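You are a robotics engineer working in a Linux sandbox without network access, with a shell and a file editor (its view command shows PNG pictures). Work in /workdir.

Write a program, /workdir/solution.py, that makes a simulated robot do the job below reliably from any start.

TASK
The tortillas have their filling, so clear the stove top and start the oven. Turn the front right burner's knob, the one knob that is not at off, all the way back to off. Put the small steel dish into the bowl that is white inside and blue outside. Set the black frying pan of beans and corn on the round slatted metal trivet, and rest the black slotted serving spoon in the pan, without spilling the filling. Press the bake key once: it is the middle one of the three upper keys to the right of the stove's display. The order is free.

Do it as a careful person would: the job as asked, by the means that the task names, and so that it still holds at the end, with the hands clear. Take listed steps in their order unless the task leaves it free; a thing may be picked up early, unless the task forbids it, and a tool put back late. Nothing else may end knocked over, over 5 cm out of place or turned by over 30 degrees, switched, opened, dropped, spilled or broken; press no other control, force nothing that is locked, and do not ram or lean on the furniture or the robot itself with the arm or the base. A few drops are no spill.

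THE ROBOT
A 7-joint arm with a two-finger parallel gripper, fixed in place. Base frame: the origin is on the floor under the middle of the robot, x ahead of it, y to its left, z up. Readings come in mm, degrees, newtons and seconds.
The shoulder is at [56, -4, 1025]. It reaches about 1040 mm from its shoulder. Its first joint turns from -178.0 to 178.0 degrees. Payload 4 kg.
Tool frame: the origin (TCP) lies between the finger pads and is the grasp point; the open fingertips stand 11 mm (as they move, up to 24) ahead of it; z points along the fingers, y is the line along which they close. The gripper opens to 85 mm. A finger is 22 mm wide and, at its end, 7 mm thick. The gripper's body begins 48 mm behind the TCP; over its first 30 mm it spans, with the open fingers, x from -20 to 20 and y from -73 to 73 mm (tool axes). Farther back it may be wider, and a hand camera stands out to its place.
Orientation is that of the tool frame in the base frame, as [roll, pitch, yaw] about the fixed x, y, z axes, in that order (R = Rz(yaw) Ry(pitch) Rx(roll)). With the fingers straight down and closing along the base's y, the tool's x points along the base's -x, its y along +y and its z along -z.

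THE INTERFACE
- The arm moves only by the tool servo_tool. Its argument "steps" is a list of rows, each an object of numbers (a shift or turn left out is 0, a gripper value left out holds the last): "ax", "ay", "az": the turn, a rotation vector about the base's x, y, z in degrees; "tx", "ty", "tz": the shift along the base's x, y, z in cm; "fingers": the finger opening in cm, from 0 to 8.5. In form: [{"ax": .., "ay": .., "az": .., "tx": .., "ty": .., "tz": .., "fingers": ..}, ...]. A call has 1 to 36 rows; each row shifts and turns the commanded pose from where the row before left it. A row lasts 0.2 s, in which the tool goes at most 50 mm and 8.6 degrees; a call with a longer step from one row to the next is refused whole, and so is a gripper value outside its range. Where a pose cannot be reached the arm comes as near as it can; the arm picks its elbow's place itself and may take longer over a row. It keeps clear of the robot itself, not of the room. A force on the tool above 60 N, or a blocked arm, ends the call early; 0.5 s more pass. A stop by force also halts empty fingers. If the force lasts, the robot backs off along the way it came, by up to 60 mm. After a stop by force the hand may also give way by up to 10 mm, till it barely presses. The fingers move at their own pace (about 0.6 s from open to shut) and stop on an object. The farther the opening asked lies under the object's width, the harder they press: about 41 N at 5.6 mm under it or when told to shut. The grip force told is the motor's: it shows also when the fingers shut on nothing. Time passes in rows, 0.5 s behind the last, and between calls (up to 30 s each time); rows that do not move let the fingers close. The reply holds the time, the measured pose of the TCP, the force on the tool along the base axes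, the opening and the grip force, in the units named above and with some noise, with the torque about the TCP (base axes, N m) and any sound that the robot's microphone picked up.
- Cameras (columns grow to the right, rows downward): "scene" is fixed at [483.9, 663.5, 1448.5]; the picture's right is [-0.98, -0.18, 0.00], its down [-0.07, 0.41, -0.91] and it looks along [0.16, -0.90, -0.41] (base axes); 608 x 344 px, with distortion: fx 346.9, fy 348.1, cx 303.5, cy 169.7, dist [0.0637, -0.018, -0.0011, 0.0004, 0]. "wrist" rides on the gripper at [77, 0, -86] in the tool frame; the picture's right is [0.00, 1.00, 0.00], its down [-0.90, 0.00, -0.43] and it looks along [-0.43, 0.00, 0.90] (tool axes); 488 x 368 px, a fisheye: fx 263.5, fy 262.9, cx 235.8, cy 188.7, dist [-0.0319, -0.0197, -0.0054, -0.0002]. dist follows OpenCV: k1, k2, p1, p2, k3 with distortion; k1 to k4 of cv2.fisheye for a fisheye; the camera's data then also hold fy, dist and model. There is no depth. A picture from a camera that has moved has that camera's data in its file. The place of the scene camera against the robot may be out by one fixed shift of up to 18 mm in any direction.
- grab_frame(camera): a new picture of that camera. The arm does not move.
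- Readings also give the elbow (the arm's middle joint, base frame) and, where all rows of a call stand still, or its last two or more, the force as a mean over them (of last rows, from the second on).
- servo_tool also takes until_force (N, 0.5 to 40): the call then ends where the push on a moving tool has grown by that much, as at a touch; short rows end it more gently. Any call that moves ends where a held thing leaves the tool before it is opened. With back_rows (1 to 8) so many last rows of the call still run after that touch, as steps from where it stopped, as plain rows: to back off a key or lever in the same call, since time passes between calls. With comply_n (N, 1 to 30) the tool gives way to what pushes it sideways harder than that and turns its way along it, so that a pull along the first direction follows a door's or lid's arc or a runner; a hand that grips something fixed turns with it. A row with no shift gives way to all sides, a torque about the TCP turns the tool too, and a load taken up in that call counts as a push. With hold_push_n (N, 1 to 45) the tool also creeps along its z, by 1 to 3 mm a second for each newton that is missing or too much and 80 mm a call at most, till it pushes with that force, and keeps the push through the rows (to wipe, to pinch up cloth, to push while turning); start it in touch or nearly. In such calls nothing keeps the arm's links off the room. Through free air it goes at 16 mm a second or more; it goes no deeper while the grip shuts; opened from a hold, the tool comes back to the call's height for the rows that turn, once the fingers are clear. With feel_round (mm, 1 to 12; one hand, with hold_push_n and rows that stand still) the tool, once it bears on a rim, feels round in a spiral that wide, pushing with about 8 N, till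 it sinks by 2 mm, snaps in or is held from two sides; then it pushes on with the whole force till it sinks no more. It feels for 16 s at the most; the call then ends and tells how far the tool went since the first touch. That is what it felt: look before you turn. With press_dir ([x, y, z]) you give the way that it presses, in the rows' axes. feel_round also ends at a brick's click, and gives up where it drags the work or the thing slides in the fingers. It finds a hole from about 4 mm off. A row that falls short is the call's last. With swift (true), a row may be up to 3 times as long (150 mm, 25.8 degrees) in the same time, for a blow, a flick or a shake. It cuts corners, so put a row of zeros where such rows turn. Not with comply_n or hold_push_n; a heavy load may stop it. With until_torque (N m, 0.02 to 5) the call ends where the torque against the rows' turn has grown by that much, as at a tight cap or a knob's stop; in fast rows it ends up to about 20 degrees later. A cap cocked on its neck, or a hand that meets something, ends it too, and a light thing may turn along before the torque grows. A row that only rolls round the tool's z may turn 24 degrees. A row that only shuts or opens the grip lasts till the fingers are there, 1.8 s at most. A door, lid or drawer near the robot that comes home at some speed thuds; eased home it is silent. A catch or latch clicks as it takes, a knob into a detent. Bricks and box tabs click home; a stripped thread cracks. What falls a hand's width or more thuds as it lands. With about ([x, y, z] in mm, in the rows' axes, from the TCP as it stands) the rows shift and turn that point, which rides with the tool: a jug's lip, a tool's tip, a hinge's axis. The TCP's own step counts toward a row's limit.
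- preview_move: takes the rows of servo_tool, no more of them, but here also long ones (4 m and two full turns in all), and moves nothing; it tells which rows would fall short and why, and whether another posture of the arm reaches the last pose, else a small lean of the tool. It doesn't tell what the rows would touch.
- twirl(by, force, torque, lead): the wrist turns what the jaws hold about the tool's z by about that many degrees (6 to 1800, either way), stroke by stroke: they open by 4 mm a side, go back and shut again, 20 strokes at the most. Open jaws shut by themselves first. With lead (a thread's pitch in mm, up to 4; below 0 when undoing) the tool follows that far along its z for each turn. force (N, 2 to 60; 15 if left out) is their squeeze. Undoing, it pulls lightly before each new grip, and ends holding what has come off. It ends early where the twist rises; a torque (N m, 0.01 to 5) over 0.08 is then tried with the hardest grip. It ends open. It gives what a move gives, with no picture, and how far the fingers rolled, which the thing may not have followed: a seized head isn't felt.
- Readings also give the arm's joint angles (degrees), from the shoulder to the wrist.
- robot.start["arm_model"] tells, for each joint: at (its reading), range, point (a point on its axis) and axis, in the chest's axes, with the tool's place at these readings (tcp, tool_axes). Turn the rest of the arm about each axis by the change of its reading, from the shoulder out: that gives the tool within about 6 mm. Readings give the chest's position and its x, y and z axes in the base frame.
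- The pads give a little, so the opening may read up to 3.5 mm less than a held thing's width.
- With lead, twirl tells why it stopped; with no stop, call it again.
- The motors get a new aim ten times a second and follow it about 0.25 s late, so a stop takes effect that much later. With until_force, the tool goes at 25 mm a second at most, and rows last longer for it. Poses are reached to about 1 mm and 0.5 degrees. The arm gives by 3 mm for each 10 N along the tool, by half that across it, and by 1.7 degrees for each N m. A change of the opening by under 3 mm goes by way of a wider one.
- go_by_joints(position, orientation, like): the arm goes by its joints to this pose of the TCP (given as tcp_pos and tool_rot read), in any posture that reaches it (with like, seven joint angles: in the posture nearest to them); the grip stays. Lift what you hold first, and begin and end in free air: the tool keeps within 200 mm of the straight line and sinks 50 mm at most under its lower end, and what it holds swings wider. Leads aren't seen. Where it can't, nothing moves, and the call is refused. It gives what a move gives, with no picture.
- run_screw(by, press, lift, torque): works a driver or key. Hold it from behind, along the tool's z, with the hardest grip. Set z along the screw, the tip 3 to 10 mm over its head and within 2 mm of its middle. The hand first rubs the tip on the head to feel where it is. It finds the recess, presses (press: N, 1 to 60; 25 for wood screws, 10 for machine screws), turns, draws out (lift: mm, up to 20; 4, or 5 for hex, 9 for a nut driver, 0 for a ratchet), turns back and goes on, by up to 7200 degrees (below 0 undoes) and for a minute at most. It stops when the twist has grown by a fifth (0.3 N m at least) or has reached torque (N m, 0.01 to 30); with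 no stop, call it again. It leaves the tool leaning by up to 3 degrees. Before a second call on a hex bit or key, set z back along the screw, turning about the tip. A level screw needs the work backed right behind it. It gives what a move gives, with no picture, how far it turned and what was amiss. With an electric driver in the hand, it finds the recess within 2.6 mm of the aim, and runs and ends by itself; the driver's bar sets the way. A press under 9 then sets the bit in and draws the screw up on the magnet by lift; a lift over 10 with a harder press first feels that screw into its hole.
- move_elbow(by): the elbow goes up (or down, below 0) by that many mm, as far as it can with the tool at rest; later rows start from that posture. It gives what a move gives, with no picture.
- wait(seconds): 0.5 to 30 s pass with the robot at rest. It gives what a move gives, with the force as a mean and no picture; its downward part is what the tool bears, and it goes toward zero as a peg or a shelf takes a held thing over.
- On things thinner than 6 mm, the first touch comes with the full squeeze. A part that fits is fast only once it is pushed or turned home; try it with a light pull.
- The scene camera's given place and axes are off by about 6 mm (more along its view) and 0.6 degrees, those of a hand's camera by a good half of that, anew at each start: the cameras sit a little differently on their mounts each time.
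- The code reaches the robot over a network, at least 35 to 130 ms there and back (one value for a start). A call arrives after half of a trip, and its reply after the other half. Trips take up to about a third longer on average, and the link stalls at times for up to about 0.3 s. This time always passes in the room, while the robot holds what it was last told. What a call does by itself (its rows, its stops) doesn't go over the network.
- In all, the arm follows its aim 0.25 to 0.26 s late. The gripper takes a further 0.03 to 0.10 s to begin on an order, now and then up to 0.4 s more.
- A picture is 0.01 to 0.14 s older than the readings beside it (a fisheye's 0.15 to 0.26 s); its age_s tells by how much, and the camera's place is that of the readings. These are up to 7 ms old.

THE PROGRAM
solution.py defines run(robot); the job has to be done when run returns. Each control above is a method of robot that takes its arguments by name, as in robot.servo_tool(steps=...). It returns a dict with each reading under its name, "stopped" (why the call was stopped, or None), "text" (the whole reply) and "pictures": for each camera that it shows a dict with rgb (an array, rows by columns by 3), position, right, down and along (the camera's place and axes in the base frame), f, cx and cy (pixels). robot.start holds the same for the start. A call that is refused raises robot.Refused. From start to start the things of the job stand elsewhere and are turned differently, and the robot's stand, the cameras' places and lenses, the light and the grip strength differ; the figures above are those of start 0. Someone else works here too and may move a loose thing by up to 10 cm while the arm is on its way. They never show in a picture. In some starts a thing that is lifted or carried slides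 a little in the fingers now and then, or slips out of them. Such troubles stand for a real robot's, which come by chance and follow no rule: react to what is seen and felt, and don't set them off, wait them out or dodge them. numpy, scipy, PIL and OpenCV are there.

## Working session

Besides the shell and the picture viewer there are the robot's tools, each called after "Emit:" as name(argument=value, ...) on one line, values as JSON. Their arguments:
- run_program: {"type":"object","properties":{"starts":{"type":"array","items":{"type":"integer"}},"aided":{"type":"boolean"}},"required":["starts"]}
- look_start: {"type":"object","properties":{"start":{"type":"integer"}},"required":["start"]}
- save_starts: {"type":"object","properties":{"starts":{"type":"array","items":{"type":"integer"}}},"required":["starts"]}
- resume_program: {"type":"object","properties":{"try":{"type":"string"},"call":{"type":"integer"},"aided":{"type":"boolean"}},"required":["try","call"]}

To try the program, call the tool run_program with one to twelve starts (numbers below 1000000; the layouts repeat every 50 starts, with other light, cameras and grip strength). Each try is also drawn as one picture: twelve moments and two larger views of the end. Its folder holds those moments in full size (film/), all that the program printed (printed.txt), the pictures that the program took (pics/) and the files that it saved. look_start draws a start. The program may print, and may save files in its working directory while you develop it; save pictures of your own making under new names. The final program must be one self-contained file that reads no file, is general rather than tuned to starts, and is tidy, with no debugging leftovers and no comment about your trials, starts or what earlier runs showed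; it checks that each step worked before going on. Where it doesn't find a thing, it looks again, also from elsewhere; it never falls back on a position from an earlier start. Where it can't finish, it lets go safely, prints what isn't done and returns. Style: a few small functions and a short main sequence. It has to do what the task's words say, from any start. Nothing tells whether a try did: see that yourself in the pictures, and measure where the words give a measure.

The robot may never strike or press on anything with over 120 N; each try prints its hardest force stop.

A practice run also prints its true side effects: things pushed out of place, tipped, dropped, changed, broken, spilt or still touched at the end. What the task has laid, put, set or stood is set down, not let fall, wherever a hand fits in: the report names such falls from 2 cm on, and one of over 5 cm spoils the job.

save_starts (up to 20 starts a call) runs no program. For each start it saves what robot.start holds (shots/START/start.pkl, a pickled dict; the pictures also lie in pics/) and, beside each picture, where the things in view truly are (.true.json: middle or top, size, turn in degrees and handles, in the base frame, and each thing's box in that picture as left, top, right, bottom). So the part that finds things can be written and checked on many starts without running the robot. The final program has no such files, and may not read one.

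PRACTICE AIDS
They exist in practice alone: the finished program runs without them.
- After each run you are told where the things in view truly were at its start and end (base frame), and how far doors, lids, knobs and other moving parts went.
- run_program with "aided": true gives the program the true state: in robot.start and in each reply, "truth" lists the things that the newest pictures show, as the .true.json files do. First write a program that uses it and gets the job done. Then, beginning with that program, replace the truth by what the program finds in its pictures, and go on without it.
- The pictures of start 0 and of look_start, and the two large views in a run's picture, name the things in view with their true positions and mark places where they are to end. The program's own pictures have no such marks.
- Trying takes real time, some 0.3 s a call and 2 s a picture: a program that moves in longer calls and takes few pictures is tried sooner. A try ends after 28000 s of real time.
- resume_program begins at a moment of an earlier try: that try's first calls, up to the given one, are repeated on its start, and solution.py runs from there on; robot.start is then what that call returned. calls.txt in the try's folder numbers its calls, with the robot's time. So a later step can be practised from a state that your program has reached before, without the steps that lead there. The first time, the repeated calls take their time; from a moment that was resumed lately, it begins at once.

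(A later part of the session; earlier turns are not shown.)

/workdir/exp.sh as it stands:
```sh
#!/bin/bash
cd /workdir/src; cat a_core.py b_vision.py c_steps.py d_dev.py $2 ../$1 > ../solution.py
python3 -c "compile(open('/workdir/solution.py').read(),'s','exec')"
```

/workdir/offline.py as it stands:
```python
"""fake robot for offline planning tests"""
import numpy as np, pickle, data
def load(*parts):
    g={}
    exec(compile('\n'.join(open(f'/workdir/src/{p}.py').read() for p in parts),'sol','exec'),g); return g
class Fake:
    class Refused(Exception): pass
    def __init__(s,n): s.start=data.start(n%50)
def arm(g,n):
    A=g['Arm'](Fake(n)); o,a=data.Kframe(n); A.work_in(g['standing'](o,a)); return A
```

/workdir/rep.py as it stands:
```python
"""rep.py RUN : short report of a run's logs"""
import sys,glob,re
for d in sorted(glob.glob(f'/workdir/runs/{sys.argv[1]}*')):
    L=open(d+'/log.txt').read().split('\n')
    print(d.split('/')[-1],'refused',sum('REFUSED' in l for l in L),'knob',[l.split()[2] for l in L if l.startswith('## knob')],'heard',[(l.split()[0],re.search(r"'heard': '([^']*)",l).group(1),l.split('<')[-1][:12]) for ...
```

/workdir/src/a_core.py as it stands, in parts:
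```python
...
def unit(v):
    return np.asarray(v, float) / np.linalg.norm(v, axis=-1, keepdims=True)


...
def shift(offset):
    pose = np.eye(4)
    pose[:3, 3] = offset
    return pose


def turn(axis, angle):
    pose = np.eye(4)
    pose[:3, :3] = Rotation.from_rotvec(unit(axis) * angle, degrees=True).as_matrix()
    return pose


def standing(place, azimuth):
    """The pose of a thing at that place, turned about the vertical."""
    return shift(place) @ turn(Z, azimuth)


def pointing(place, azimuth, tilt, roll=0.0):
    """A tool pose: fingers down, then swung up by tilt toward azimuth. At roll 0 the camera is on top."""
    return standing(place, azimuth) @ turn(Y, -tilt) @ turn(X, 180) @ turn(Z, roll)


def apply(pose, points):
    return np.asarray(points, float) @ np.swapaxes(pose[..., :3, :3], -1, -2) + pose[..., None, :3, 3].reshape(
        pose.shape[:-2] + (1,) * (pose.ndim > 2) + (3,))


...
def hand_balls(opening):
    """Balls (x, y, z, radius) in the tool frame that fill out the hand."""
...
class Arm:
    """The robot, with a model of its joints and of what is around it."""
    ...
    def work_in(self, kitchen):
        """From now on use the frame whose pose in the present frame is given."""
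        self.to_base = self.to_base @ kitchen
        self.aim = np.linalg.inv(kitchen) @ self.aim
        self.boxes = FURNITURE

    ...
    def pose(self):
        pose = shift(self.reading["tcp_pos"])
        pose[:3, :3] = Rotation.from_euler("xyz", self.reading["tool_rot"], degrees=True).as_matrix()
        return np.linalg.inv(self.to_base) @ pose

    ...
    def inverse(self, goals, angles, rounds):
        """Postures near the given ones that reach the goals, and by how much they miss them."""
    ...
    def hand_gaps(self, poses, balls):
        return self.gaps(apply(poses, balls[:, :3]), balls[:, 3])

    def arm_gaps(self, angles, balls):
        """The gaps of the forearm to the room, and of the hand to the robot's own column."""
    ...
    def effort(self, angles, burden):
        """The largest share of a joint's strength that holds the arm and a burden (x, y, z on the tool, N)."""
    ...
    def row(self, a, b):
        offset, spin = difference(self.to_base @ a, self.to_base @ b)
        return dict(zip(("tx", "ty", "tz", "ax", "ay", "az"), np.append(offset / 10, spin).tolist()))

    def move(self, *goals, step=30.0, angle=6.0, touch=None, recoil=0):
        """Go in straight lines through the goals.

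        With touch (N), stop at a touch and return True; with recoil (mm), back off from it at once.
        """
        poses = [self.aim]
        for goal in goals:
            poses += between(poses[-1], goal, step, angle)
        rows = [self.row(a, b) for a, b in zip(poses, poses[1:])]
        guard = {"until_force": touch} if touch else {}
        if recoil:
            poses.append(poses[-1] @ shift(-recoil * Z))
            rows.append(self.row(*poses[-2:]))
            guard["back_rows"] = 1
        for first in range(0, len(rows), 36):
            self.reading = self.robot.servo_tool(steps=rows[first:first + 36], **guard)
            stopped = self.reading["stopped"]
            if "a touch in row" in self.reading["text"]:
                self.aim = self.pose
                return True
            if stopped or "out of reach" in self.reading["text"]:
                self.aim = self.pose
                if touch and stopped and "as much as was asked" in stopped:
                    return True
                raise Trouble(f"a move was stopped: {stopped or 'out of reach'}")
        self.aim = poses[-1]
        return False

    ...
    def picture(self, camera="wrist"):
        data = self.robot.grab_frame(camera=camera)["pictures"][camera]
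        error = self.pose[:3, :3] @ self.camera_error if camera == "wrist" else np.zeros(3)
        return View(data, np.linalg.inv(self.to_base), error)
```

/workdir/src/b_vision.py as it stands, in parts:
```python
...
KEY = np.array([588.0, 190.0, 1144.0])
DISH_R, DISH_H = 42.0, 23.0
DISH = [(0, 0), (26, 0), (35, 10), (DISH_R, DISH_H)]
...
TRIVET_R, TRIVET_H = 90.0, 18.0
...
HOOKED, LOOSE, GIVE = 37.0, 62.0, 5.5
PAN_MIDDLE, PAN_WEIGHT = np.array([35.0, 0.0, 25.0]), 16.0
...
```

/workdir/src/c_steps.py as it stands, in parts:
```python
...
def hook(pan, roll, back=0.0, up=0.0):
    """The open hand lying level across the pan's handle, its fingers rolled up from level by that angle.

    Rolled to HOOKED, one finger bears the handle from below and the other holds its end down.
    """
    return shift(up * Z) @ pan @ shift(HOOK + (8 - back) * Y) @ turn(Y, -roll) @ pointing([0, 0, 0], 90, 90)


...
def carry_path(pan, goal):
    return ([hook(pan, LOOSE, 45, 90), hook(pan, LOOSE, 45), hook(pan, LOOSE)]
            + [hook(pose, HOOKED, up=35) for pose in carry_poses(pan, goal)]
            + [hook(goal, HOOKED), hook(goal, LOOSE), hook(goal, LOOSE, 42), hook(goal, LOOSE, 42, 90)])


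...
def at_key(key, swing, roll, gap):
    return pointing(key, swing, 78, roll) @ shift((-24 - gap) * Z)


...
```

Emit:
run_program(starts=[3,7,23], aided=true)

```text
start 3: the program ran to its end; ended at 331 s after 199 calls; force stops 0; side effects: none; picture: runs/016_start3/film.png
truly, at the start (base frame, mm): front right burner knob middle [337.0, 188.0, 838.0], turned to 90.0 degrees (shut 0.0, open 180.0); small steel dish middle [345.0, 570.0, 924.0], turned -60.0 degrees; frying pan middle [496.0, 284.0, 999.0], turned -45.0 degrees; trivet middle [643.0, -50.0, 924.0], turned 82.0 degrees; black slotted spoon middle [810.0, 81.0, 930.0], turned -45.0 degrees; bake key middle [619.0, 739.0, 1144.0], slid to -0.0 (shut 0.0, open 2.0); back right burner knob middle [281.0, 244.0, 838.0], turned to 0.0 degrees (shut 0.0, open 180.0)
truly, at the end (base frame, mm): front right burner knob middle [337.0, 188.0, 838.0], turned to -0.0 degrees (shut 0.0, open 180.0); frying pan middle [677.0, -132.0, 986.0], turned -70.0 degrees; black slotted spoon middle [569.0, 6.0, 980.0], turned -26.0 degrees; bake key middle [619.0, 739.0, 1144.0], slid to -0.0 (shut 0.0, open 2.0); up arrow key middle [601.0, 757.0, 1143.0], slid to -0.0 (shut 0.0, open 2.0); broil key middle [637.0, 722.0, 1145.0], slid to -0.0 (shut 0.0, open 2.0); off key middle [617.0, 732.0, 1115.0], slid to -0.0 (shut 0.0, open 2.0); down arrow key middle [599.0, 750.0, 1114.0], slid to -0.0 (shut 0.0, open 2.0); key lock key middle [634.0, 715.0, 1116.0], slid to -0.0 (shut 0.0, open 2.0); oven light key middle [529.0, 829.0, 1145.0], slid to -0.0 (shut 0.0, open 2.0); keep warm key middle [525.0, 824.0, 1115.0], slid to -0.0 (shut 0.0, open 2.0); timer key middle [512.0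, 846.0, 1144.0], slid to -0.0 (shut 0.0, open 2.0); clock key middle [508.0, 841.0, 1114.0], slid to -0.0 (shut 0.0, open 2.0); back right burner cap middle [586.0, 520.0, 930.0], turned -45.0 degrees; right grate middle [503.0, 437.0, 927.0], turned -45.0 degrees; back tortilla middle [277.0, 761.0, 952.0]
truly, parts that move: front right burner knob turns from 0 (shut) to 180 (open) degrees: 90 at the start, 0 to 90 on the way, -0 at the end; bake key slides from 0 (shut) to 2 (open) mm: -0 at the start, -0 to -0 on the way, -0 at the end; back right burner knob turns from 0 (shut) to 180 (open) degrees: 0 at the start, 0 to 0 on the way, 0 at the end; back left burner knob turns from 0 (shut) to 180 (open) degrees: 0 at the start, 0 to 0 on the way, 0 at the end; top drawer slides from 0 (shut) to 475 (open) mm: 0 at the start, 0 to 0 on the way, 0 at the end; oven door turns from 0 (shut) to 88 (open) degrees: -0 at the start, -0 to -0 on the way, -0 at the end; second drawer slides from 0 (shut) to 475 (open) mm: 0 at the start, 0 to 0 on the way, 0 at the end; blender power key slides from 0 (shut) to 2 (open) mm: -0 at the start, -0 to -0 on the way, -0 at the end
pan off [-1.1  0.1  0. ]
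All done.

start 7: the program ran to its end; ended at 301 s after 182 calls; force stops 0; side effects: none; picture: runs/016_start7/film.png
truly, at the start (base frame, mm): front right burner knob middle [336.0, 188.0, 838.0], turned to 90.0 degrees (shut 0.0, open 180.0); small steel dish middle [503.0, 716.0, 924.0], turned -70.0 degrees; leftover bowl top [943.0, -398.0, 923.0], turned -89.0 degrees; frying pan middle [495.0, 284.0, 999.0], turned -45.0 degrees; trivet middle [578.0, -11.0, 924.0], turned -175.0 degrees; black slotted spoon middle [810.0, 82.0, 930.0], turned -45.0 degrees
truly, at the end (base frame, mm): front right burner knob middle [336.0, 188.0, 838.0], turned to 3.7 degrees (shut 0.0, open 180.0); small steel dish middle [944.0, -395.0, 935.0], turned -180.0 degrees; leftover bowl top [943.0, -398.0, 923.0], turned -89.0 degrees; frying pan middle [626.0, -85.0, 986.0], turned -60.0 degrees; black slotted spoon middle [494.0, 23.0, 980.0], turned -20.0 degrees; bake key middle [618.0, 740.0, 1144.0], slid to -0.0 (shut 0.0, open 2.0); broil key middle [637.0, 722.0, 1145.0], slid to -0.0 (shut 0.0, open 2.0); up arrow key middle [600.0, 757.0, 1143.0], slid to -0.0 (shut 0.0, open 2.0); off key middle [617.0, 732.0, 1115.0], slid to -0.0 (shut 0.0, open 2.0); down arrow key middle [599.0, 750.0, 1114.0], slid to -0.0 (shut 0.0, open 2.0); key lock key middle [634.0, 715.0, 1116.0], slid to -0.0 (shut 0.0, open 2.0); oven light key middle [529.0, 829.0, 1145.0], slid to -0.0 (shut 0.0, open 2.0); keep warm key middle [525.0, 824.0, 1115.0], slid to -0.0 (shut 0.0, open 2.0); timer key middle [512.0, 846.0, 1144.0], slid to -0.0 (shut 0.0, open 2.0); clock key middle [508.0, 841.0, 1114.0], slid to -0.0 (shut 0.0, open 2.0); back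 right burner cap middle [586.0, 520.0, 930.0], turned -45.0 degrees
truly, parts that move: front right burner knob turns from 0 (shut) to 180 (open) degrees: 90 at the start, 2.8 to 90 on the way, 3.7 at the end; back right burner knob turns from 0 (shut) to 180 (open) degrees: 0 at the start, 0 to 0 on the way, 0 at the end; back left burner knob turns from 0 (shut) to 180 (open) degrees: 0 at the start, 0 to 0 on the way, 0 at the end; top drawer slides from 0 (shut) to 475 (open) mm: 0 at the start, 0 to 0 on the way, 0 at the end; oven door turns from 0 (shut) to 88 (open) degrees: -0 at the start, -0 to -0 on the way, -0 at the end; second drawer slides from 0 (shut) to 475 (open) mm: 0 at the start, 0 to 0 on the way, 0 at the end; browning dial turns from 0 (shut) to 240 (open) degrees: 100 at the start, 100 to 100 on the way, 100 at the end; blender power key slides from 0 (shut) to 2 (open) mm: -0 at the start, -0 to -0 on the way, -0 at the end
pan off [0.  0.2 0. ]
All done.

start 23: the program ran to its end; ended at 271 s after 165 calls; force stops 0; side effects: none; picture: runs/016_start23/film.png
truly, at the start (base frame, mm): front right burner knob middle [400.0, -54.0, 838.0], turned to 90.0 degrees (shut 0.0, open 180.0); small steel dish middle [928.0, -225.0, 924.0], turned -2.0 degrees; frying pan middle [496.0, -213.0, 999.0], turned -135.0 degrees; trivet middle [144.0, -359.0, 924.0], turned 84.0 degrees; black slotted spoon middle [294.0, -527.0, 930.0], turned -135.0 degrees; bake key middle [952.0, -336.0, 1144.0], slid to -0.0 (shut 0.0, open 2.0); back right burner knob middle [456.0, 2.0, 838.0], turned to 0.0 degrees (shut 0.0, open 180.0); right grate middle [649.0, -220.0, 927.0], turned -135.0 degrees; purple knitted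 towel middle [389.0, 1.0, 695.0]
truly, at the end (base frame, mm): front right burner knob middle [400.0, -54.0, 838.0], turned to 0.2 degrees (shut 0.0, open 180.0); frying pan middle [496.0, -213.0, 999.0], turned -135.0 degrees; trivet middle [144.0, -359.0, 924.0], turned 84.0 degrees; black slotted spoon middle [567.0, -59.0, 993.0], turned -96.0 degrees; bake key middle [952.0, -336.0, 1144.0], slid to -0.0 (shut 0.0, open 2.0); broil key middle [934.0, -354.0, 1145.0], slid to -0.0 (shut 0.0, open 2.0); up arrow key middle [969.0, -318.0, 1143.0], slid to -0.0 (shut 0.0, open 2.0); off key middle [944.0, -334.0, 1115.0], slid to -0.0 (shut 0.0, open 2.0); down arrow key middle [962.0, -316.0, 1114.0], slid to -0.0 (shut 0.0, open 2.0); key lock key middle [927.0, -351.0, 1116.0], slid to -0.0 (shut 0.0, open 2.0); oven light key middle [1041.0, -246.0, 1145.0], slid to -0.0 (shut 0.0, open 2.0); keep warm key middle [1036.0, -243.0, 1115.0], slid to -0.0 (shut 0.0, open 2.0); timer key middle [1058.0, -229.0, 1144.0], slid to -0.0 (shut 0.0, open 2.0); clock key middle [1053.0, -225.0, 1114.0], slid to -0.0 (shut 0.0, open 2.0); back right burner cap middle [732.0, -303.0, 930.0], turned -135.0 degrees; right grate middle [649.0, -220.0, 927.0], turned -135.0 degrees
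truly, parts that move: front right burner knob turns from 0 (shut) to 180 (open) degrees: 90 at the start, 0.2 to 90 on the way, 0.2 at the end; bake key slides from 0 (shut) to 2 (open) mm: -0 at the start, -0 to -0 on the way, -0 at the end; back right burner knob turns from 0 (shut) to 180 (open) degrees: 0 at the start, 0 to 0 on the way, 0 at the end; top drawer slides from 0 (shut) to 475 (open) mm: 0 at the start, 0 to 0 on the way, 0 at the end; back left burner knob turns from 0 (shut) to 180 (open) degrees: 0 at the start, 0 to 0 on the way, 0 at the end; oven door turns from 0 (shut) to 88 (open) degrees: -0 at the start, -0 to -0 on the way, -0 at the end; second drawer slides from 0 (shut) to 475 (open) mm: 0 at the start, 0 to 0 on the way, 0 at the end; blender power key slides from 0 (shut) to 2 (open) mm: -0 at the start, -0 to -0 on the way, -0 at the end
pan_onto_trivet: the arm finds no free way there
pan_onto_trivet: the arm finds no free way there
pan_onto_trivet: the arm finds no free way there
pan_onto_trivet: the arm finds no free way there
Not done: pan_onto_trivet
```

```bash
cd /workdir && python3 rep.py 016
```

```text
016_start23 refused 0 knob ['90.0', '7.2', '0.2'] heard [('163', 'click', 'press_bake_k')]
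016_start3 refused 0 knob ['90.0', '12.5', '-0.0'] heard [('197', 'click, click', 'press_bake_k')]
016_start7 refused 0 knob ['90.0', '3.7'] heard [('180', 'click', 'press_bake_k')]
```

```bash
cd /workdir && for s in 3 7 23; do grep -B2 -A1 heard runs/016_start$s/log.txt | cut -c1-215| grep -v PIC; done; grep '## seen.*bowl' runs/016_start23/log.txt | tail -1
cat > /tmp/t3.py <<'E'
import sys,time; sys.path.insert(0,'/workdir')
import offline,data,numpy as np
np.set_printoptions(suppress=True,precision=0,linewidth=200)
g=offline.load('a_core','b_vision','c_steps'); globals().update({k:v for k,v in g.items() if not k.startswith('__')})
A=offline.arm(g,23); pan=standing([176.4,51.3,946],-95); tr=np.array([35,-397,915.]); balls=hand_balls(85)
burden = np.append(apply(np.linalg.inv(hook(np.eye(4), HOOKED)), PAN_MIDDLE), PAN_WEIGHT)
for tw in (30,35,40):
  for az in (-80,-100):
    path=carry_path(pan@turn(Z,tw),standing(tr+TRIVET_H*Z,az)); q=np.array([[-110.,63,-72,131,26,-44,81]]); o=[]
    for p in path:
        q,m=A.inverse(p[None],q,25); o.append((m[0],q[0,3],q[0,5],A.hand_gaps(p[None],balls).min(),A.arm_gaps(q,balls).min(),100*A.effort(q,burden)[0]))
    print(tw,az); print(np.array(o).T)
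E
python3 /tmp/t3.py
```

```text
195 servo t326 [ 550.6  190.4 1150.3] e F [-0.6  0.  -1.3] M [-0.0, -0.04, 0.04] w 0.1 25.0 q [ 59  45   4  66 125  13  49]   move:372<press_bake_key:797
197 servo t330 [ 547.8  189.3 1153. ] e F [ 1.1  0.2 -0.1] M [-0.05, -0.05, -0.01] w 0.1 25.2 q [ 59  44   3  66 126  13  49]  {'a touch in row 10; it went on from row 14': '', 'heard': 'click, click'} move:372<pres
198 servo t331 [ 454.9  190.6 1170.5] e F [-0.1  0.   0.2] M [0.01, -0.04, -0.03] w 0.1 24.5 q [ 56  32  -5  86 135  23  42]   move:372<withdraw:526<press_bake_key:800
178 servo t296 [ 552.6  190.3 1151.1] e F [-0.1 -0.1 -0.3] M [0.01, -0.0, 0.01] w 0.2 21.6 q [ 60  45   6  65 125  12  48]   move:372<press_bake_key:797
180 servo t299 [ 547.3  190.2 1151.6] e F [0.7 0.1 0.3] M [0.01, -0.01, 0.02] w 0.2 22.5 q [ 60  44   4  67 126  13  48]  {'a touch in row 11; it went on from row 14': '', 'heard': 'click'} move:372<press_bake_key:7
181 servo t301 [ 457.2  190.2 1172.3] e F [-0.3 -0.1  0.1] M [-0.04, 0.02, 0.03] w 0.2 21.8 q [ 58  32  -3  86 134  22  42]   move:372<withdraw:526<press_bake_key:800
161 servo t266 [ 551.8  189.8 1152.8] e F [-0.4  1.3 -0.2] M [-0.01, 0.03, 0.01] w 0.3 17.1 q [-10  56  -3  43  84  37 -88]   move:372<press_bake_key:797
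163 servo t270 [ 546.6  189.4 1152.7] e F [-0.4  0.3 -0.4] M [0.0, -0.01, 0.0] w 0.3 17.0 q [ -9  55  -2  45  85  37 -90]  {'a touch in row 10; it went on from row 14': '', 'heard': 'click'} move:372<press_bake_key:
164 servo t271 [ 457.6  189.5 1170.7] e F [-0.   0.4  0.4] M [0.04, -0.02, 0.03] w 0.3 17.4 q [  -2   43    2   66   92   40 -104]   move:372<withdraw:526<press_bake_key:800
## seen leftover bowl [ 228.4 -741.8  923. ] -1.0
30 -80
[[  0.   0.   0.   0.   0.   0.   0.   0.   0.   0.   0.   0.   0.   0.]
 [134. 137. 132. 131. 132. 129. 123. 115. 105.  93.  94.  94.  93.  92.]
 [-40. -52. -52. -45. -35. -21.  -0.  23.  38.  48.  49.  53.  58.  56.]
 [ 60.  50.  50.  60.  49.  60.  60.  60.  60.  60.  55.  37.  37.  60.]
 [ 60.  58.  58.  60.  60.  60.  60.  60.  60.  60.  60.  60.  60.  60.]
 [ 93.  83.  83.  76.  81.  87.  92.  89.  80.  86.  90.  82.  85.  77.]]
30 -100
[[  0.   0.   0.   0.   0.   0.   0.   0.  25.  40.  17.   0.   6.   0.]
 [134. 137. 132. 131. 136. 137. 135. 130. 123. 115. 116. 116. 116. 115.]
 [-40. -52. -52. -45. -41. -33. -22.  -7.  10.  29.  38.  41.  53.  51.]
 [ 60.  50.  50.  60.  60.  60.  60.  60.  60.  60.  55.  37.  37.  60.]
 [ 60.  58.  58.  60.  60.  60.  60.  60.  60.  60.  60.  60.  60.  60.]
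 [ 93.  83.  83.  76.  78.  83.  88.  92.  94.  96.  95.  96.  95. 101.]]
35 -80
[[  0.   0.   0.   0.   0.   0.   0.   0.   0.   0.   0.   0.   0.   0.]
 [128. 130. 125. 125. 127. 125. 121. 113. 104.  93.  94.  94.  93.  92.]
 [-31. -41. -42. -35. -27. -13.   6.  24.  37.  47.  48.  52.  57.  55.]
 [ 60.  50.  50.  54.  30.  60.  60.  60.  60.  60.  55.  37.  37.  60.]
 [ 60.  58.  58.  60.  60.  60.  60.  60.  60.  60.  60.  60.  60.  60.]
 [ 95.  87.  87.  79.  83.  87.  89.  85.  77.  87.  90.  82.  86.  78.]]
35 -100
[[  0.   0.   0.   0.   0.   0.   0.   0.  18.  53.  28.   1.   6.   0.]
 [128. 130. 125. 125. 131. 133. 132. 128. 122. 115. 116. 116. 116. 115.]
 [-31. -41. -42. -35. -33. -27. -16.  -3.  11.  26.  35.  41.  53.  51.]
 [ 60.  50.  50.  54.  45.  60.  60.  60.  60.  60.  55.  37.  37.  60.]
 [ 60.  58.  58.  60.  60.  60.  60.  60.  60.  60.  60.  60.  60.  60.]
 [ 95.  87.  87.  79.  81.  83.  87.  90.  90.  94.  95.  96.  95. 101.]]
40 -80
[[  0.   0.   0.   0.   0.   0.   0.   0.   0.   0.   0.   0.   0.   0.]
 [121. 123. 119. 118. 121. 121. 118. 112. 103.  93.  94.  94.  93.  92.]
 [-21. -30. -32. -25. -18.  -6.  11.  26.  37.  46.  47.  51.  56.  55.]
 [ 60.  50.  50.  52.  19.  53.  60.  60.  60.  60.  55.  37.  37.  60.]
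 [ 60.  58.  58.  60.  60.  60.  60.  60.  60.  60.  60.  60.  60.  60.]
 [ 97.  92.  91.  83.  85.  87.  87.  82.  78.  87.  91.  83.  86.  79.]]
40 -100
[[  0.   0.   0.   0.   0.   0.   0.   0.  10.  59.  37.   3.   6.   0.]
 [121. 123. 119. 118. 126. 129. 129. 126. 121. 115. 116. 116. 116. 115.]
 [-21. -30. -32. -25. -25. -20. -11.   1.  12.  24.  33.  40.  53.  51.]
 [ 60.  50.  50.  52.  27.  60.  60.  60.  60.  60.  55.  37.  37.  60.]
 [ 60.  58.  58.  60.  60.  60.  60.  60.  60.  60.  60.  60.  60.  60.]
 [ 97.  92.  91.  83.  83.  85.  87.  88.  88.  92.  94.  96.  95. 101.]]
```

```bash
cd /workdir && cat > x4.py <<'E'
def _run0(robot):
    arm=Arm(robot); arm.work_in(standing([337,188,0],45)); P=arm.aim
    for d in list(np.arange(8,19,1.))+list(np.arange(17,8,-1.)):
        arm.move(P@shift(d*Z)); h=arm.reading.get('heard'); f,m=arm.load(); h2=arm.reading.get('heard')
        if d in(8,13,15,18): arm.picture()
        print(d,'x%.1f F%.1f'%(arm.pose[0,3],f[0]),h or'',h2 or'',_TRUTH['bake key']['now'] if d in(8,13,15,18) else '',end=' | ')
    arm.move(P@shift(-60*Z)); arm.picture()
    print(_TRUTH['bake key'])
E
./exp.sh x4.py
```

```text
(no output)
```

Emit:
resume_program(try="016_start3", call=196, aided=true)

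```text
start 3: the program ran to its end; ended at 359 s after 48 calls; force stops 0; side effects: none; picture: runs/017_start3/film.png
truly, at the start (base frame, mm): front right burner knob middle [337.0, 188.0, 838.0], turned to 90.0 degrees (shut 0.0, open 180.0); small steel dish middle [345.0, 570.0, 924.0], turned -60.0 degrees; frying pan middle [496.0, 284.0, 999.0], turned -45.0 degrees; trivet middle [643.0, -50.0, 924.0], turned 82.0 degrees; black slotted spoon middle [810.0, 81.0, 930.0], turned -45.0 degrees; bake key middle [619.0, 739.0, 1144.0], slid to -0.0 (shut 0.0, open 2.0); back right burner knob middle [281.0, 244.0, 838.0], turned to 0.0 degrees (shut 0.0, open 180.0)
truly, at the end (base frame, mm): front right burner knob middle [337.0, 188.0, 838.0], turned to 0.2 degrees (shut 0.0, open 180.0); frying pan middle [676.0, -132.0, 986.0], turned -69.0 degrees; black slotted spoon middle [566.0, 4.0, 980.0], turned -27.0 degrees; bake key middle [619.0, 739.0, 1144.0], slid to -0.0 (shut 0.0, open 2.0); broil key middle [637.0, 722.0, 1145.0], slid to -0.0 (shut 0.0, open 2.0); up arrow key middle [601.0, 757.0, 1143.0], slid to -0.0 (shut 0.0, open 2.0); off key middle [617.0, 732.0, 1115.0], slid to -0.0 (shut 0.0, open 2.0); down arrow key middle [599.0, 750.0, 1114.0], slid to -0.0 (shut 0.0, open 2.0); key lock key middle [634.0, 715.0, 1116.0], slid to -0.0 (shut 0.0, open 2.0); oven light key middle [529.0, 829.0, 1145.0], slid to -0.0 (shut 0.0, open 2.0); keep warm key middle [525.0, 824.0, 1115.0], slid to -0.0 (shut 0.0, open 2.0); timer key middle [512.0, 846.0, 1144.0], slid to -0.0 (shut 0.0, open 2.0); clock key middle [508.0, 841.0, 1114.0], slid to -0.0 (shut 0.0, open 2.0); back right burner cap middle [586.0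, 520.0, 930.0], turned -45.0 degrees; right grate middle [503.0, 437.0, 927.0], turned -45.0 degrees; back tortilla middle [277.0, 761.0, 952.0]
truly, parts that move: front right burner knob turns from 0 (shut) to 180 (open) degrees: 90 at the start, 0.2 to 90 on the way, 0.2 at the end; bake key slides from 0 (shut) to 2 (open) mm: -0 at the start, -0 to 1.5 on the way, -0 at the end; back right burner knob turns from 0 (shut) to 180 (open) degrees: 0 at the start, 0 to 0 on the way, 0 at the end; back left burner knob turns from 0 (shut) to 180 (open) degrees: 0 at the start, 0 to 0 on the way, 0 at the end; top drawer slides from 0 (shut) to 475 (open) mm: 0 at the start, 0 to 0 on the way, 0 at the end; oven door turns from 0 (shut) to 88 (open) degrees: -0 at the start, -0 to -0 on the way, -0 at the end; second drawer slides from 0 (shut) to 475 (open) mm: 0 at the start, 0 to 0 on the way, 0 at the end; browning dial turns from 0 (shut) to 240 (open) degrees: 100 at the start, 100 to 100 on the way, 100 at the end
8.0 x558.5 F0.1   -0.0 | 9.0 x560.5 F-0.4    | 10.0 x561.8 F0.4    | 11.0 x563.1 F0.0    | 12.0 x563.2 F0.8    | 13.0 x565.0 F-1.2   0.1 | 14.0 x566.3 F-2.1 click   | 15.0 x566.3 F-2.4   1.5 | 16.0 x566.5 F-4.7    | 17.0 x566.5 F-8.9    | 18.0 x566.5 F-8.5   1.5 | 17.0 x566.5 F-8.9    | 16.0 x566.5 F-5.9    | 15.0 x566.3 F-3.9   1.5 | 14.0 x566.0 F-1.4 click, click   | 13.0 x565.6 F-1.6   1.0 | 12.0 x564.8 F-1.2    | 11.0 x564.6 F0.8    | 10.0 x563.1 F-0.1    | 9.0 x562.1 F-0.4    | {'name': 'bake key', 'centre': [619.0, 739.0, 1144.0], 'handles': [[618.0, 738.0, 1144.0]], 'moves': 'slides', 'axis': [0.69, 0.69, -0.21], 'now': -0.0, 'shut_open': [0.0, 2.0]}
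```

```bash
cd /workdir && cat > x4.py <<'E'
def _run0(robot):
    arm=Arm(robot); arm.work_in(standing([337,188,0],45)); P=arm.aim; rng=np.random.default_rng(0)
    for step,touch in ((2,7),(5,5),(5,8),(5,12)):
        o=[]
        for i in range(25):
            S=P@shift([*rng.uniform(-2,2,2),rng.uniform(-6,0)]); arm.move(S)
            t=arm.move(S@shift(34*Z),step=step,touch=touch,recoil=30); h=arm.reading.get('heard','')
            o.append(str(h.count('click'))+('' if t else '!')+('' if h.replace('click','').strip(', ')=='' else h))
        print(step,touch,' '.join(o))
    print(arm.reading['text'])
E
./exp.sh x4.py
```

```text
(no output)
```

Emit:
resume_program(try="016_start3", call=196)

```text
start 3: the program crashed; ended at 403 s after 36 calls; force stops 0; side effects: key bake is still touched; picture: runs/018_start3/film.png
truly, at the start (base frame, mm): front right burner knob middle [337.0, 188.0, 838.0], turned to 90.0 degrees (shut 0.0, open 180.0); small steel dish middle [345.0, 570.0, 924.0], turned -60.0 degrees; frying pan middle [496.0, 284.0, 999.0], turned -45.0 degrees; trivet middle [643.0, -50.0, 924.0], turned 82.0 degrees; black slotted spoon middle [810.0, 81.0, 930.0], turned -45.0 degrees; bake key middle [619.0, 739.0, 1144.0], slid to -0.0 (shut 0.0, open 2.0); back right burner knob middle [281.0, 244.0, 838.0], turned to 0.0 degrees (shut 0.0, open 180.0)
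truly, at the end (base frame, mm): front right burner knob middle [337.0, 188.0, 838.0], turned to 0.2 degrees (shut 0.0, open 180.0); frying pan middle [676.0, -132.0, 986.0], turned -69.0 degrees; black slotted spoon middle [566.0, 4.0, 980.0], turned -27.0 degrees; bake key middle [619.0, 740.0, 1144.0], slid to 0.9 (shut 0.0, open 2.0); up arrow key middle [601.0, 757.0, 1143.0], slid to -0.0 (shut 0.0, open 2.0); broil key middle [637.0, 722.0, 1145.0], slid to -0.0 (shut 0.0, open 2.0); off key middle [617.0, 732.0, 1115.0], slid to -0.0 (shut 0.0, open 2.0); down arrow key middle [599.0, 750.0, 1114.0], slid to -0.0 (shut 0.0, open 2.0); key lock key middle [634.0, 715.0, 1116.0], slid to -0.0 (shut 0.0, open 2.0); oven light key middle [529.0, 829.0, 1145.0], slid to -0.0 (shut 0.0, open 2.0); keep warm key middle [525.0, 824.0, 1115.0], slid to -0.0 (shut 0.0, open 2.0); timer key middle [512.0, 846.0, 1144.0], slid to -0.0 (shut 0.0, open 2.0); clock key middle [508.0, 841.0, 1114.0], slid to -0.0 (shut 0.0, open 2.0); back right burner cap middle [586.0, 520.0, 930.0], turned -45.0 degrees; back tortilla middle [277.0, 761.0, 952.0]; right grate middle [503.0, 437.0, 927.0], turned -45.0 degrees
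truly, parts that move: front right burner knob turns from 0 (shut) to 180 (open) degrees: 90 at the start, 0.2 to 90 on the way, 0.2 at the end; bake key slides from 0 (shut) to 2 (open) mm: -0 at the start, -0 to 0.9 on the way, 0.9 at the end; back right burner knob turns from 0 (shut) to 180 (open) degrees: 0 at the start, 0 to 0 on the way, 0 at the end; up arrow key slides from 0 (shut) to 2 (open) mm: -0 at the start, -0 to -0 on the way, -0 at the end; broil key slides from 0 (shut) to 2 (open) mm: -0 at the start, -0 to -0 on the way, -0 at the end; off key slides from 0 (shut) to 2 (open) mm: -0 at the start, -0 to -0 on the way, -0 at the end; down arrow key slides from 0 (shut) to 2 (open) mm: -0 at the start, -0 to -0 on the way, -0 at the end; key lock key slides from 0 (shut) to 2 (open) mm: -0 at the start, -0 to -0 on the way, -0 at the end
Traceback (most recent call last):
  File "solution.py", line 866, in run
    try: _run0(_Rob(robot))
         ~~~~~^^^^^^^^^^^^^
  File "solution.py", line 874, in _run0
    t=arm.move(S@shift(34*Z),step=step,touch=touch,recoil=30); h=arm.reading.get('heard','')
  File "solution.py", line 372, in move
    self.reading = self.robot.servo_tool(steps=rows[first:first + 36], **guard)
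                   ~~~~~~~~~~~~~~~~~~~~~^^^^^^^^^^^^^^^^^^^^^^^^^^^^^^^^^^^^^^^
  File "solution.py", line 850, in call
    try: r=getattr(s._r,name)(**k)
           ~~~~~~~~~~~~~~~~~~^^^^^
Refused: the controller broke the call off; the robot may have moved
```

```bash
cd /workdir && grep -o "touch in row [0-9]*\|'heard': '[^']*'" runs/018_start3/log.txt | tr '\n' ' ' | sed "s/touch in row//g; s/'heard'://g"; echo; tail -3 runs/018_start3/log.txt | cut -c1-250; tail -2 runs/018_start3/calls.txt
sed -i 's/((2,7),(5,5),(5,8),(5,12))/((5,8),(5,5),(5,12))/; s/            t=arm.move(S@shift(34\*Z),step=step,touch=touch,recoil=30); h=arm.reading.get(.heard.,..)/            try: t=arm.move(S@shift(34*Z),step=step,touch=touch,recoil=30); h=arm.reading.get("heard","")\n            except robot.Refused: arm.load(); arm.aim=arm.pose; t=False; h="REF"+arm.reading.get("heard","")/' x4.py; ./exp.sh x4.py
```

```text
 14  'click'  12  'click, click'  13  'click'  15  'click'  12  'click'  13  'click, click'  15  'click'  12  'click'  11  'click'  13  'click'  14  'click'  13  'click'  12  'click'  13  'click'  13  'click'  12  'click'  11  'click, click, click' 
34 servo t399 [ 536.6  192.2 1154.2] e F [-0.3 -0.8 -0.1] M [0.01, -0.07, -0.01] w 0.0 25.4 q [ 58  43  -1  69 123  16  53]  {'a touch in row 11; it went on from row 19': '', 'heard': 'click, click, click'} move:372
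35 servo t400 [ 546.7  193.7 1154. ] e F [0.4 0.4 0.1] M [-0.02, -0.01, 0.02] w 0.0 25.6 q [ 58  44   1  66 120  15  55]   move:372
36 servo_tool REFUSED the controller broke the call off; the robot may have moved {'until_force': 7, 'back_rows': 1} move:372
230 398.6 s servo_tool
231 399.5 s servo_tool
```

Emit:
resume_program(try="016_start3", call=196)

```text
start 3: the program crashed; ended at 407 s after 51 calls; force stops 1, the hardest at 60 N; side effects: key bake is still touched; picture: runs/019_start3/film.png
truly, at the start (base frame, mm): front right burner knob middle [337.0, 188.0, 838.0], turned to 90.0 degrees (shut 0.0, open 180.0); small steel dish middle [345.0, 570.0, 924.0], turned -60.0 degrees; frying pan middle [496.0, 284.0, 999.0], turned -45.0 degrees; trivet middle [643.0, -50.0, 924.0], turned 82.0 degrees; black slotted spoon middle [810.0, 81.0, 930.0], turned -45.0 degrees; bake key middle [619.0, 739.0, 1144.0], slid to -0.0 (shut 0.0, open 2.0); back right burner knob middle [281.0, 244.0, 838.0], turned to 0.0 degrees (shut 0.0, open 180.0)
truly, at the end (base frame, mm): front right burner knob middle [337.0, 188.0, 838.0], turned to 0.2 degrees (shut 0.0, open 180.0); frying pan middle [676.0, -132.0, 986.0], turned -69.0 degrees; black slotted spoon middle [566.0, 4.0, 980.0], turned -27.0 degrees; bake key middle [620.0, 741.0, 1144.0], slid to 1.5 (shut 0.0, open 2.0); up arrow key middle [601.0, 757.0, 1143.0], slid to -0.0 (shut 0.0, open 2.0); broil key middle [637.0, 722.0, 1145.0], slid to -0.0 (shut 0.0, open 2.0); off key middle [617.0, 732.0, 1115.0], slid to -0.0 (shut 0.0, open 2.0); down arrow key middle [599.0, 750.0, 1114.0], slid to -0.0 (shut 0.0, open 2.0); key lock key middle [634.0, 715.0,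 1116.0], slid to -0.0 (shut 0.0, open 2.0); oven light key middle [529.0, 829.0, 1145.0], slid to -0.0 (shut 0.0, open 2.0); keep warm key middle [525.0, 824.0, 1115.0], slid to -0.0 (shut 0.0, open 2.0); timer key middle [512.0, 846.0, 1144.0], slid to -0.0 (shut 0.0, open 2.0); clock key middle [508.0, 841.0, 1114.0], slid to -0.0 (shut 0.0, open 2.0); back right burner cap middle [586.0, 520.0, 930.0], turned -45.0 degrees; back tortilla middle [277.0, 761.0, 952.0]; right grate middle [503.0, 437.0, 927.0], turned -45.0 degrees
truly, parts that move: front right burner knob turns from 0 (shut) to 180 (open) degrees: 90 at the start, 0.2 to 90 on the way, 0.2 at the end; bake key slides from 0 (shut) to 2 (open) mm: -0 at the start, -0 to 1.5 on the way, 1.5 at the end; back right burner knob turns from 0 (shut) to 180 (open) degrees: 0 at the start, 0 to 0 on the way, 0 at the end; up arrow key slides from 0 (shut) to 2 (open) mm: -0 at the start, -0 to -0 on the way, -0 at the end; broil key slides from 0 (shut) to 2 (open) mm: -0 at the start, -0 to -0 on the way, -0 at the end; off key slides from 0 (shut) to 2 (open) mm: -0 at the start, -0 to -0 on the way, -0 at the end; down arrow key slides from 0 (shut) to 2 (open) mm: -0 at the start, -0 to -0 on the way, -0 at the end; key lock key slides from 0 (shut) to 2 (open) mm: -0 at the start, -0 to -0 on the way, -0 at the end
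Traceback (most recent call last):
  File "solution.py", line 866, in run
    try: _run0(_Rob(robot))
         ~~~~~^^^^^^^^^^^^^
  File "solution.py", line 874, in _run0
    try: t=arm.move(S@shift(34*Z),step=step,touch=touch,recoil=30); h=arm.reading.get("heard","")
           ~~~~~~~~^^^^^^^^^^^^^^^^^^^^^^^^^^^^^^^^^^^^^^^^^^^^^^^
  File "solution.py", line 381, in move
    raise Trouble(f"a move was stopped: {stopped or 'out of reach'}")
<run_path>.Trouble: a move was stopped: stopped in row 6: the force on the tool passed its limit at 60 N (the readings are from after the stop); the commanded pose is now the measured one
```

```bash
cd /workdir && grep -o "touch in row [0-9]*\|'heard': '[^']*'\|REFUSED" runs/019_start3/log.txt | tr '\n' ' ' | sed "s/touch in row//g; s/'heard'://g"; echo; tail -5 runs/019_start3/log.txt | cut -c1-250
```

```text
 6  'click, click, click'  5  'click'  6  'click, click'  7  'click, click'  6  'click, click'  6  'click, click'  7  'click, click'  6  'click, click'  6  'click'  6  'click, click'  6  'click, click'  6  'click, click'  6  'click, click, click, click'  6  'click'  7  'click, click, click, click'  6  'click, click'  6  'click, click' REFUSED  6  'click'  7  'click, click'  7  'click, click'  5  'click, click'  6  'click, click'  6  'click, click'  'click, click, click, click' 
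47 servo t400 [ 539.8  193.3 1157.7] e F [-0.1  1.1 -0.1] M [0.03, -0.0, -0.03] w 0.0 25.2 q [ 56  43  -3  68 123  16  55]  {'a touch in row 6; it went on from row 8': '', 'heard': 'click, click'} move:372
48 servo t401 [ 550.6  192.6 1153.3] e F [-0.4 -0.8 -0.3] M [0.01, 0.01, 0.0] w 0.0 25.2 q [ 58  45   1  65 118  14  58]   move:372
49 servo t404 [ 537.8  194.4 1149.8] e F [ 0.4  0.1 -0.8] M [0.01, -0.08, -0.01] w 0.0 24.7 q [ 57  43  -2  68 122  17  55]  {'a touch in row 6; it went on from row 8': '', 'heard': 'click, click'} move:372
50 servo t405 [ 548.1  192.3 1154.4] e F [ 0.3 -0.3  0.6] M [0.01, 0.01, -0.01] w 0.0 25.1 q [ 57  44  -2  66 122  16  55]   move:372
51 servo t406 [ 566.9  193.  1152.3] e F [-1.1 -0.6  0.7] M [-0.04, 0.04, 0.0] w 0.0 21.2 q [ 58  47   2  61 116  12  60] stopped in row 6: the force on the tool passed its limit at 60 N (the  {'heard': 'click, click, click, click'} move:372
```

```bash
cd /workdir; python3 - <<'E'
p='/workdir/src/a_core.py'; s=open(p).read()
s=s.replace("touch=None, recoil=0):","touch=None, recoil=None):").replace("with recoil (mm), back off from it at once","with recoil (a shift), back off from it at once")
s=s.replace("        if recoil:\n            poses.append(poses[-1] @ shift(-recoil * Z))","        if recoil is not None:\n            poses.append(shift(recoil) @ poses[-1])")
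open(p,'w').write(s)
p='/workdir/src/c_steps.py'; s=open(p).read()
s=s.replace('''    return pointing(key, swing, 78, roll) @ shift((-24 - gap) * Z)
''','''    """The shut fingers held askew, so that one corner of their tips stands before the key."""
    pose = pointing(key - gap * KEY_AXIS, swing, 60, roll)
    return pose @ shift(-np.sign(KEY_AXIS @ pose[:3, :3]) * [10.5, 7, 24])
''')
open(p,'w').write(s)
p='/workdir/src/b_vision.py'; s=open(p).read()
s=s.replace("DISH_R, DISH_H =","KEY_AXIS = unit([0.98, 0, -0.21])\nDISH_R, DISH_H =",1)
open(p,'w').write(s)
E
cat > x4.py <<'E'
def _run0(robot):
    arm=Arm(robot); arm.work_in(standing([337,188,0],45)); rng=np.random.default_rng(0)
    arm.move(arm.aim@shift(-40*Z)); arm.move(at_key(KEY,18,0,30)); arm.picture()
    for d in (4,2,1,0,-1,-2,-3,-4,-5):
        arm.move(at_key(KEY,18,0,d),step=3); h=arm.reading.get('heard',''); f,m=arm.load(); arm.picture()
        print(d,'F%.1f'%f[0],h,_TRUTH['bake key']['now'],end=' | ')
    print()
    for step,touch in ((1,4),(2,4),(1,6),(3,4)):
        o=[]
        for i in range(16):
            k=KEY+[0,*rng.uniform(-2.5,2.5,2)]; arm.move(at_key(k,18,0,rng.uniform(8,11)))
            try: t=arm.move(at_key(k,18,0,-12),step=step,touch=touch,recoil=-30*KEY_AXIS); h=arm.reading.get("heard","")
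            except robot.Refused: arm.load(); arm.aim=arm.pose; t=False; h="REF"+arm.reading.get("heard","")
            o.append(str(h.count('click'))+('' if t else '!')+('' if h.replace('click','').strip(', ')=='' else h))
        print(step,touch,' '.join(o))
E
./exp.sh x4.py
```

```text
(no output)
```

Emit:
resume_program(try="016_start3", call=196, aided=true)

```text
start 3: the program ran to its end; ended at 663 s after 161 calls; force stops 0; side effects: none; picture: runs/020_start3/film.png
truly, at the start (base frame, mm): front right burner knob middle [337.0, 188.0, 838.0], turned to 90.0 degrees (shut 0.0, open 180.0); small steel dish middle [345.0, 570.0, 924.0], turned -60.0 degrees; frying pan middle [496.0, 284.0, 999.0], turned -45.0 degrees; trivet middle [643.0, -50.0, 924.0], turned 82.0 degrees; black slotted spoon middle [810.0, 81.0, 930.0], turned -45.0 degrees; bake key middle [619.0, 739.0, 1144.0], slid to -0.0 (shut 0.0, open 2.0); back right burner knob middle [281.0, 244.0, 838.0], turned to 0.0 degrees (shut 0.0, open 180.0)
truly, at the end (base frame, mm): front right burner knob middle [337.0, 188.0, 838.0], turned to 0.2 degrees (shut 0.0, open 180.0); frying pan middle [676.0, -132.0, 986.0], turned -69.0 degrees; black slotted spoon middle [566.0, 4.0, 980.0], turned -27.0 degrees; bake key middle [619.0, 739.0, 1144.0], slid to -0.0 (shut 0.0, open 2.0); off key middle [617.0, 732.0, 1115.0], slid to -0.0 (shut 0.0, open 2.0); broil key middle [637.0, 722.0, 1145.0], slid to -0.0 (shut 0.0, open 2.0); up arrow key middle [601.0, 757.0, 1143.0], slid to -0.0 (shut 0.0, open 2.0); down arrow key middle [599.0, 750.0, 1114.0], slid to -0.0 (shut 0.0, open 2.0); key lock key middle [634.0, 715.0, 1116.0], slid to -0.0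 (shut 0.0, open 2.0); oven light key middle [529.0, 829.0, 1145.0], slid to -0.0 (shut 0.0, open 2.0); keep warm key middle [525.0, 824.0, 1115.0], slid to -0.0 (shut 0.0, open 2.0); timer key middle [512.0, 846.0, 1144.0], slid to -0.0 (shut 0.0, open 2.0); clock key middle [508.0, 841.0, 1114.0], slid to -0.0 (shut 0.0, open 2.0); back right burner cap middle [586.0, 520.0, 930.0], turned -45.0 degrees; right grate middle [503.0, 437.0, 927.0], turned -45.0 degrees; back tortilla middle [277.0, 761.0, 952.0]
truly, parts that move: front right burner knob turns from 0 (shut) to 180 (open) degrees: 90 at the start, 0.2 to 90 on the way, 0.2 at the end; bake key slides from 0 (shut) to 2 (open) mm: -0 at the start, -0 to 1.5 on the way, -0 at the end; back right burner knob turns from 0 (shut) to 180 (open) degrees: 0 at the start, 0 to 0 on the way, 0 at the end; up arrow key slides from 0 (shut) to 2 (open) mm: -0 at the start, -0 to -0 on the way, -0 at the end; broil key slides from 0 (shut) to 2 (open) mm: -0 at the start, -0 to -0 on the way, -0 at the end; off key slides from 0 (shut) to 2 (open) mm: -0 at the start, -0 to -0 on the way, -0 at the end; down arrow key slides from 0 (shut) to 2 (open) mm: -0 at the start, -0 to -0 on the way, -0 at the end; key lock key slides from 0 (shut) to 2 (open) mm: -0 at the start, -0 to -0 on the way, -0 at the end
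4 F-0.1  -0.0 | 2 F0.1  -0.0 | 1 F1.1  -0.0 | 0 F-0.8 click 0.8 | -1 F-2.3  1.5 | -2 F-4.1  1.5 | -3 F-5.5  1.5 | -4 F-9.2  1.5 | -5 F-8.7  1.5 | 
1 4 1 1 1 1 1 1 1 1 1 2 1 1 1 1 1 1
2 4 1 0!REF 1 1 1 1 1 1 1 1 1 1 2 1 1 1
1 6 1 1 1 0!REF 1 1 1 1 1 1 1 1 1 1 1 1
3 4 1 1 1 1 1 0!REF 1 2 1 1 1 1 1 1 1 1
```

```bash
cd /workdir && sed -n 28,34p runs/020_start3/log.txt | grep -v PIC | cut -c1-150; cat > x4.py <<'E'
def _run0(robot):
    arm=Arm(robot); arm.work_in(standing([337,188,0],45)); rng=np.random.default_rng(0)
    arm.move(arm.aim@shift(-40*Z)); arm.move(at_key(KEY,18,0,30))
    def rows(ds): return [arm.row(np.eye(4),shift(d*KEY_AXIS)) for d in ds]
    for name,depth,sp,dwell in (('B',2,3,0),('B',4,3,0),('B',6,3,0),('B',4,1.5,0),('B',4,6,0),('B',4,12,1),('B',7,1.5,0),('A',6,0,0)):
        o=[]
        for i in range(24):
            k=KEY+[0,*rng.uniform(-2.5,2.5,2)]; g=rng.uniform(6,9); arm.move(at_key(k,18,0,g)); h=''
            if name=='B':
                L=g+depth+rng.uniform(-.5,.5); n=int(np.ceil(L/sp))
                arm.reading=robot.servo_tool(steps=rows([L/n]*n+[0]*dwell+[-25])); h=arm.reading.get('heard','')
            else:
                arm.reading=robot.servo_tool(steps=rows([0]*8),hold_push_n=depth,press_dir=(arm.to_base[:3,:3]@KEY_AXIS).tolist()); h=arm.reading.get('heard','')
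                arm.reading=robot.servo_tool(steps=rows([-25])); h+=arm.reading.get('heard','').replace('click','click R')
            arm.aim=arm.pose
            o.append(str(h.count('click'))+h.replace('click','').strip(', '))
        print(name,depth,sp,' '.join(o))
E
./exp.sh x4.py
```

```text
28 servo t343 [ 564.9  186.7 1147.8] e F [-9.1 -0.8  0.4] M [0.0, 0.01, 0.05] w 0.0 24.2 q [ 41  53 -28  36  14  34  10]   move:372
29 wait t344 [ 564.9  186.7 1147.8] e [-1 -2  2] [0 0 0] F [-8.7 -1.2 -0.4] M [-0.01, 0.02, 0.01] w 0.0 25.3 q [ 41  53 -28  36  14  34  10]   load:39
31 servo t345 [ 555.5  186.1 1147.6] e F [-0.2 -1.1 -0.3] M [0.01, -0.04, 0.03] w 0.0 25.0 q [ 40  51 -28  41  14  31   9]   move:372
32 servo t349 [ 535.4  187.5 1152.3] e F [-0.9 -0.4  0.8] M [-0.03, 0.03, 0.0] w 0.0 24.6 q [ 39  47 -27  48  13  28   8]  {'a touch in row 12; it wen
33 servo t350 [ 551.   185.7 1150.6] e F [-0.2  0.4  0. ] M [-0.03, 0.06, -0.01] w 0.0 25.1 q [ 39  51 -29  41  13  33  10]   move:372
34 servo t355 [ 537.   186.  1155.2] e F [-0.8  0.3  0.3] M [0.04, 0.04, 0.0] w 0.0 25.0 q [ 38  48 -28  46  13  30   9]  {'a touch in row 17; it went
```

Emit:
resume_program(try="016_start3", call=196)

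```text
start 3: the program ran to its end; ended at 988 s after 410 calls; force stops 0; side effects: none; picture: runs/021_start3/film.png
truly, at the start (base frame, mm): front right burner knob middle [337.0, 188.0, 838.0], turned to 90.0 degrees (shut 0.0, open 180.0); small steel dish middle [345.0, 570.0, 924.0], turned -60.0 degrees; frying pan middle [496.0, 284.0, 999.0], turned -45.0 degrees; trivet middle [643.0, -50.0, 924.0], turned 82.0 degrees; black slotted spoon middle [810.0, 81.0, 930.0], turned -45.0 degrees; bake key middle [619.0, 739.0, 1144.0], slid to -0.0 (shut 0.0, open 2.0); back right burner knob middle [281.0, 244.0, 838.0], turned to 0.0 degrees (shut 0.0, open 180.0)
truly, at the end (base frame, mm): front right burner knob middle [337.0, 188.0, 838.0], turned to 0.2 degrees (shut 0.0, open 180.0); frying pan middle [676.0, -132.0, 986.0], turned -69.0 degrees; black slotted spoon middle [566.0, 4.0, 980.0], turned -27.0 degrees; bake key middle [619.0, 739.0, 1144.0], slid to -0.0 (shut 0.0, open 2.0); broil key middle [637.0, 722.0, 1145.0], slid to -0.0 (shut 0.0, open 2.0); up arrow key middle [601.0, 757.0, 1143.0], slid to -0.0 (shut 0.0, open 2.0); off key middle [617.0, 732.0, 1115.0], slid to -0.0 (shut 0.0, open 2.0); down arrow key middle [599.0, 750.0, 1114.0], slid to -0.0 (shut 0.0, open 2.0); key lock key middle [634.0, 715.0, 1116.0], slid to -0.0 (shut 0.0, open 2.0); oven light key middle [529.0, 829.0, 1145.0], slid to -0.0 (shut 0.0, open 2.0); keep warm key middle [525.0, 824.0, 1115.0], slid to -0.0 (shut 0.0, open 2.0); timer key middle [512.0, 846.0, 1144.0], slid to -0.0 (shut 0.0, open 2.0); clock key middle [508.0, 841.0, 1114.0], slid to -0.0 (shut 0.0, open 2.0); back right burner cap middle [586.0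, 520.0, 930.0], turned -45.0 degrees; right grate middle [503.0, 437.0, 927.0], turned -45.0 degrees; back tortilla middle [277.0, 761.0, 952.0]
truly, parts that move: front right burner knob turns from 0 (shut) to 180 (open) degrees: 90 at the start, 0.2 to 90 on the way, 0.2 at the end; bake key slides from 0 (shut) to 2 (open) mm: -0 at the start, -0 to 1.5 on the way, -0 at the end; back right burner knob turns from 0 (shut) to 180 (open) degrees: 0 at the start, 0 to 0 on the way, 0 at the end; up arrow key slides from 0 (shut) to 2 (open) mm: -0 at the start, -0 to -0 on the way, -0 at the end; broil key slides from 0 (shut) to 2 (open) mm: -0 at the start, -0 to -0 on the way, -0 at the end; off key slides from 0 (shut) to 2 (open) mm: -0 at the start, -0 to -0 on the way, -0 at the end; down arrow key slides from 0 (shut) to 2 (open) mm: -0 at the start, -0 to -0 on the way, -0 at the end; key lock key slides from 0 (shut) to 2 (open) mm: -0 at the start, -0 to -0 on the way, -0 at the end
B 2 3 1 0 0 0 0 0 0 0 1 0 0 0 0 0 0 0 0 0 0 0 0 0 0 0
B 4 3 1 1 0 1 1 1 0 0 1 1 0 1 1 0 1 1 1 1 0 1 2 1 2 0
B 6 3 1 1 2 1 1 1 1 1 1 1 1 1 1 1 1 1 2 1 1 1 1 1 1 1
B 4 1.5 0 1 1 2 0 1 1 0 1 1 1 0 1 1 1 1 0 1 1 1 1 1 1 1
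B 4 6 0 0 0 2 1 0 0 0 0 1 0 1 0 1 1 0 1 2 1 1 1 0 0 1
B 4 12 1 1 2 1 1 2 1 1 1 1 1 1 1 1 2 1 2 1 1 1 2 1 1 1
B 7 1.5 1 1 1 1 1 1 1 1 1 1 1 1 1 1 1 1 1 1 1 1 1 1 1 1
A 6 0 1 1 1 1 1 1 1 1 1 1 1 1 1 1 1 1 1 1 1 1 1 1 1 1
```

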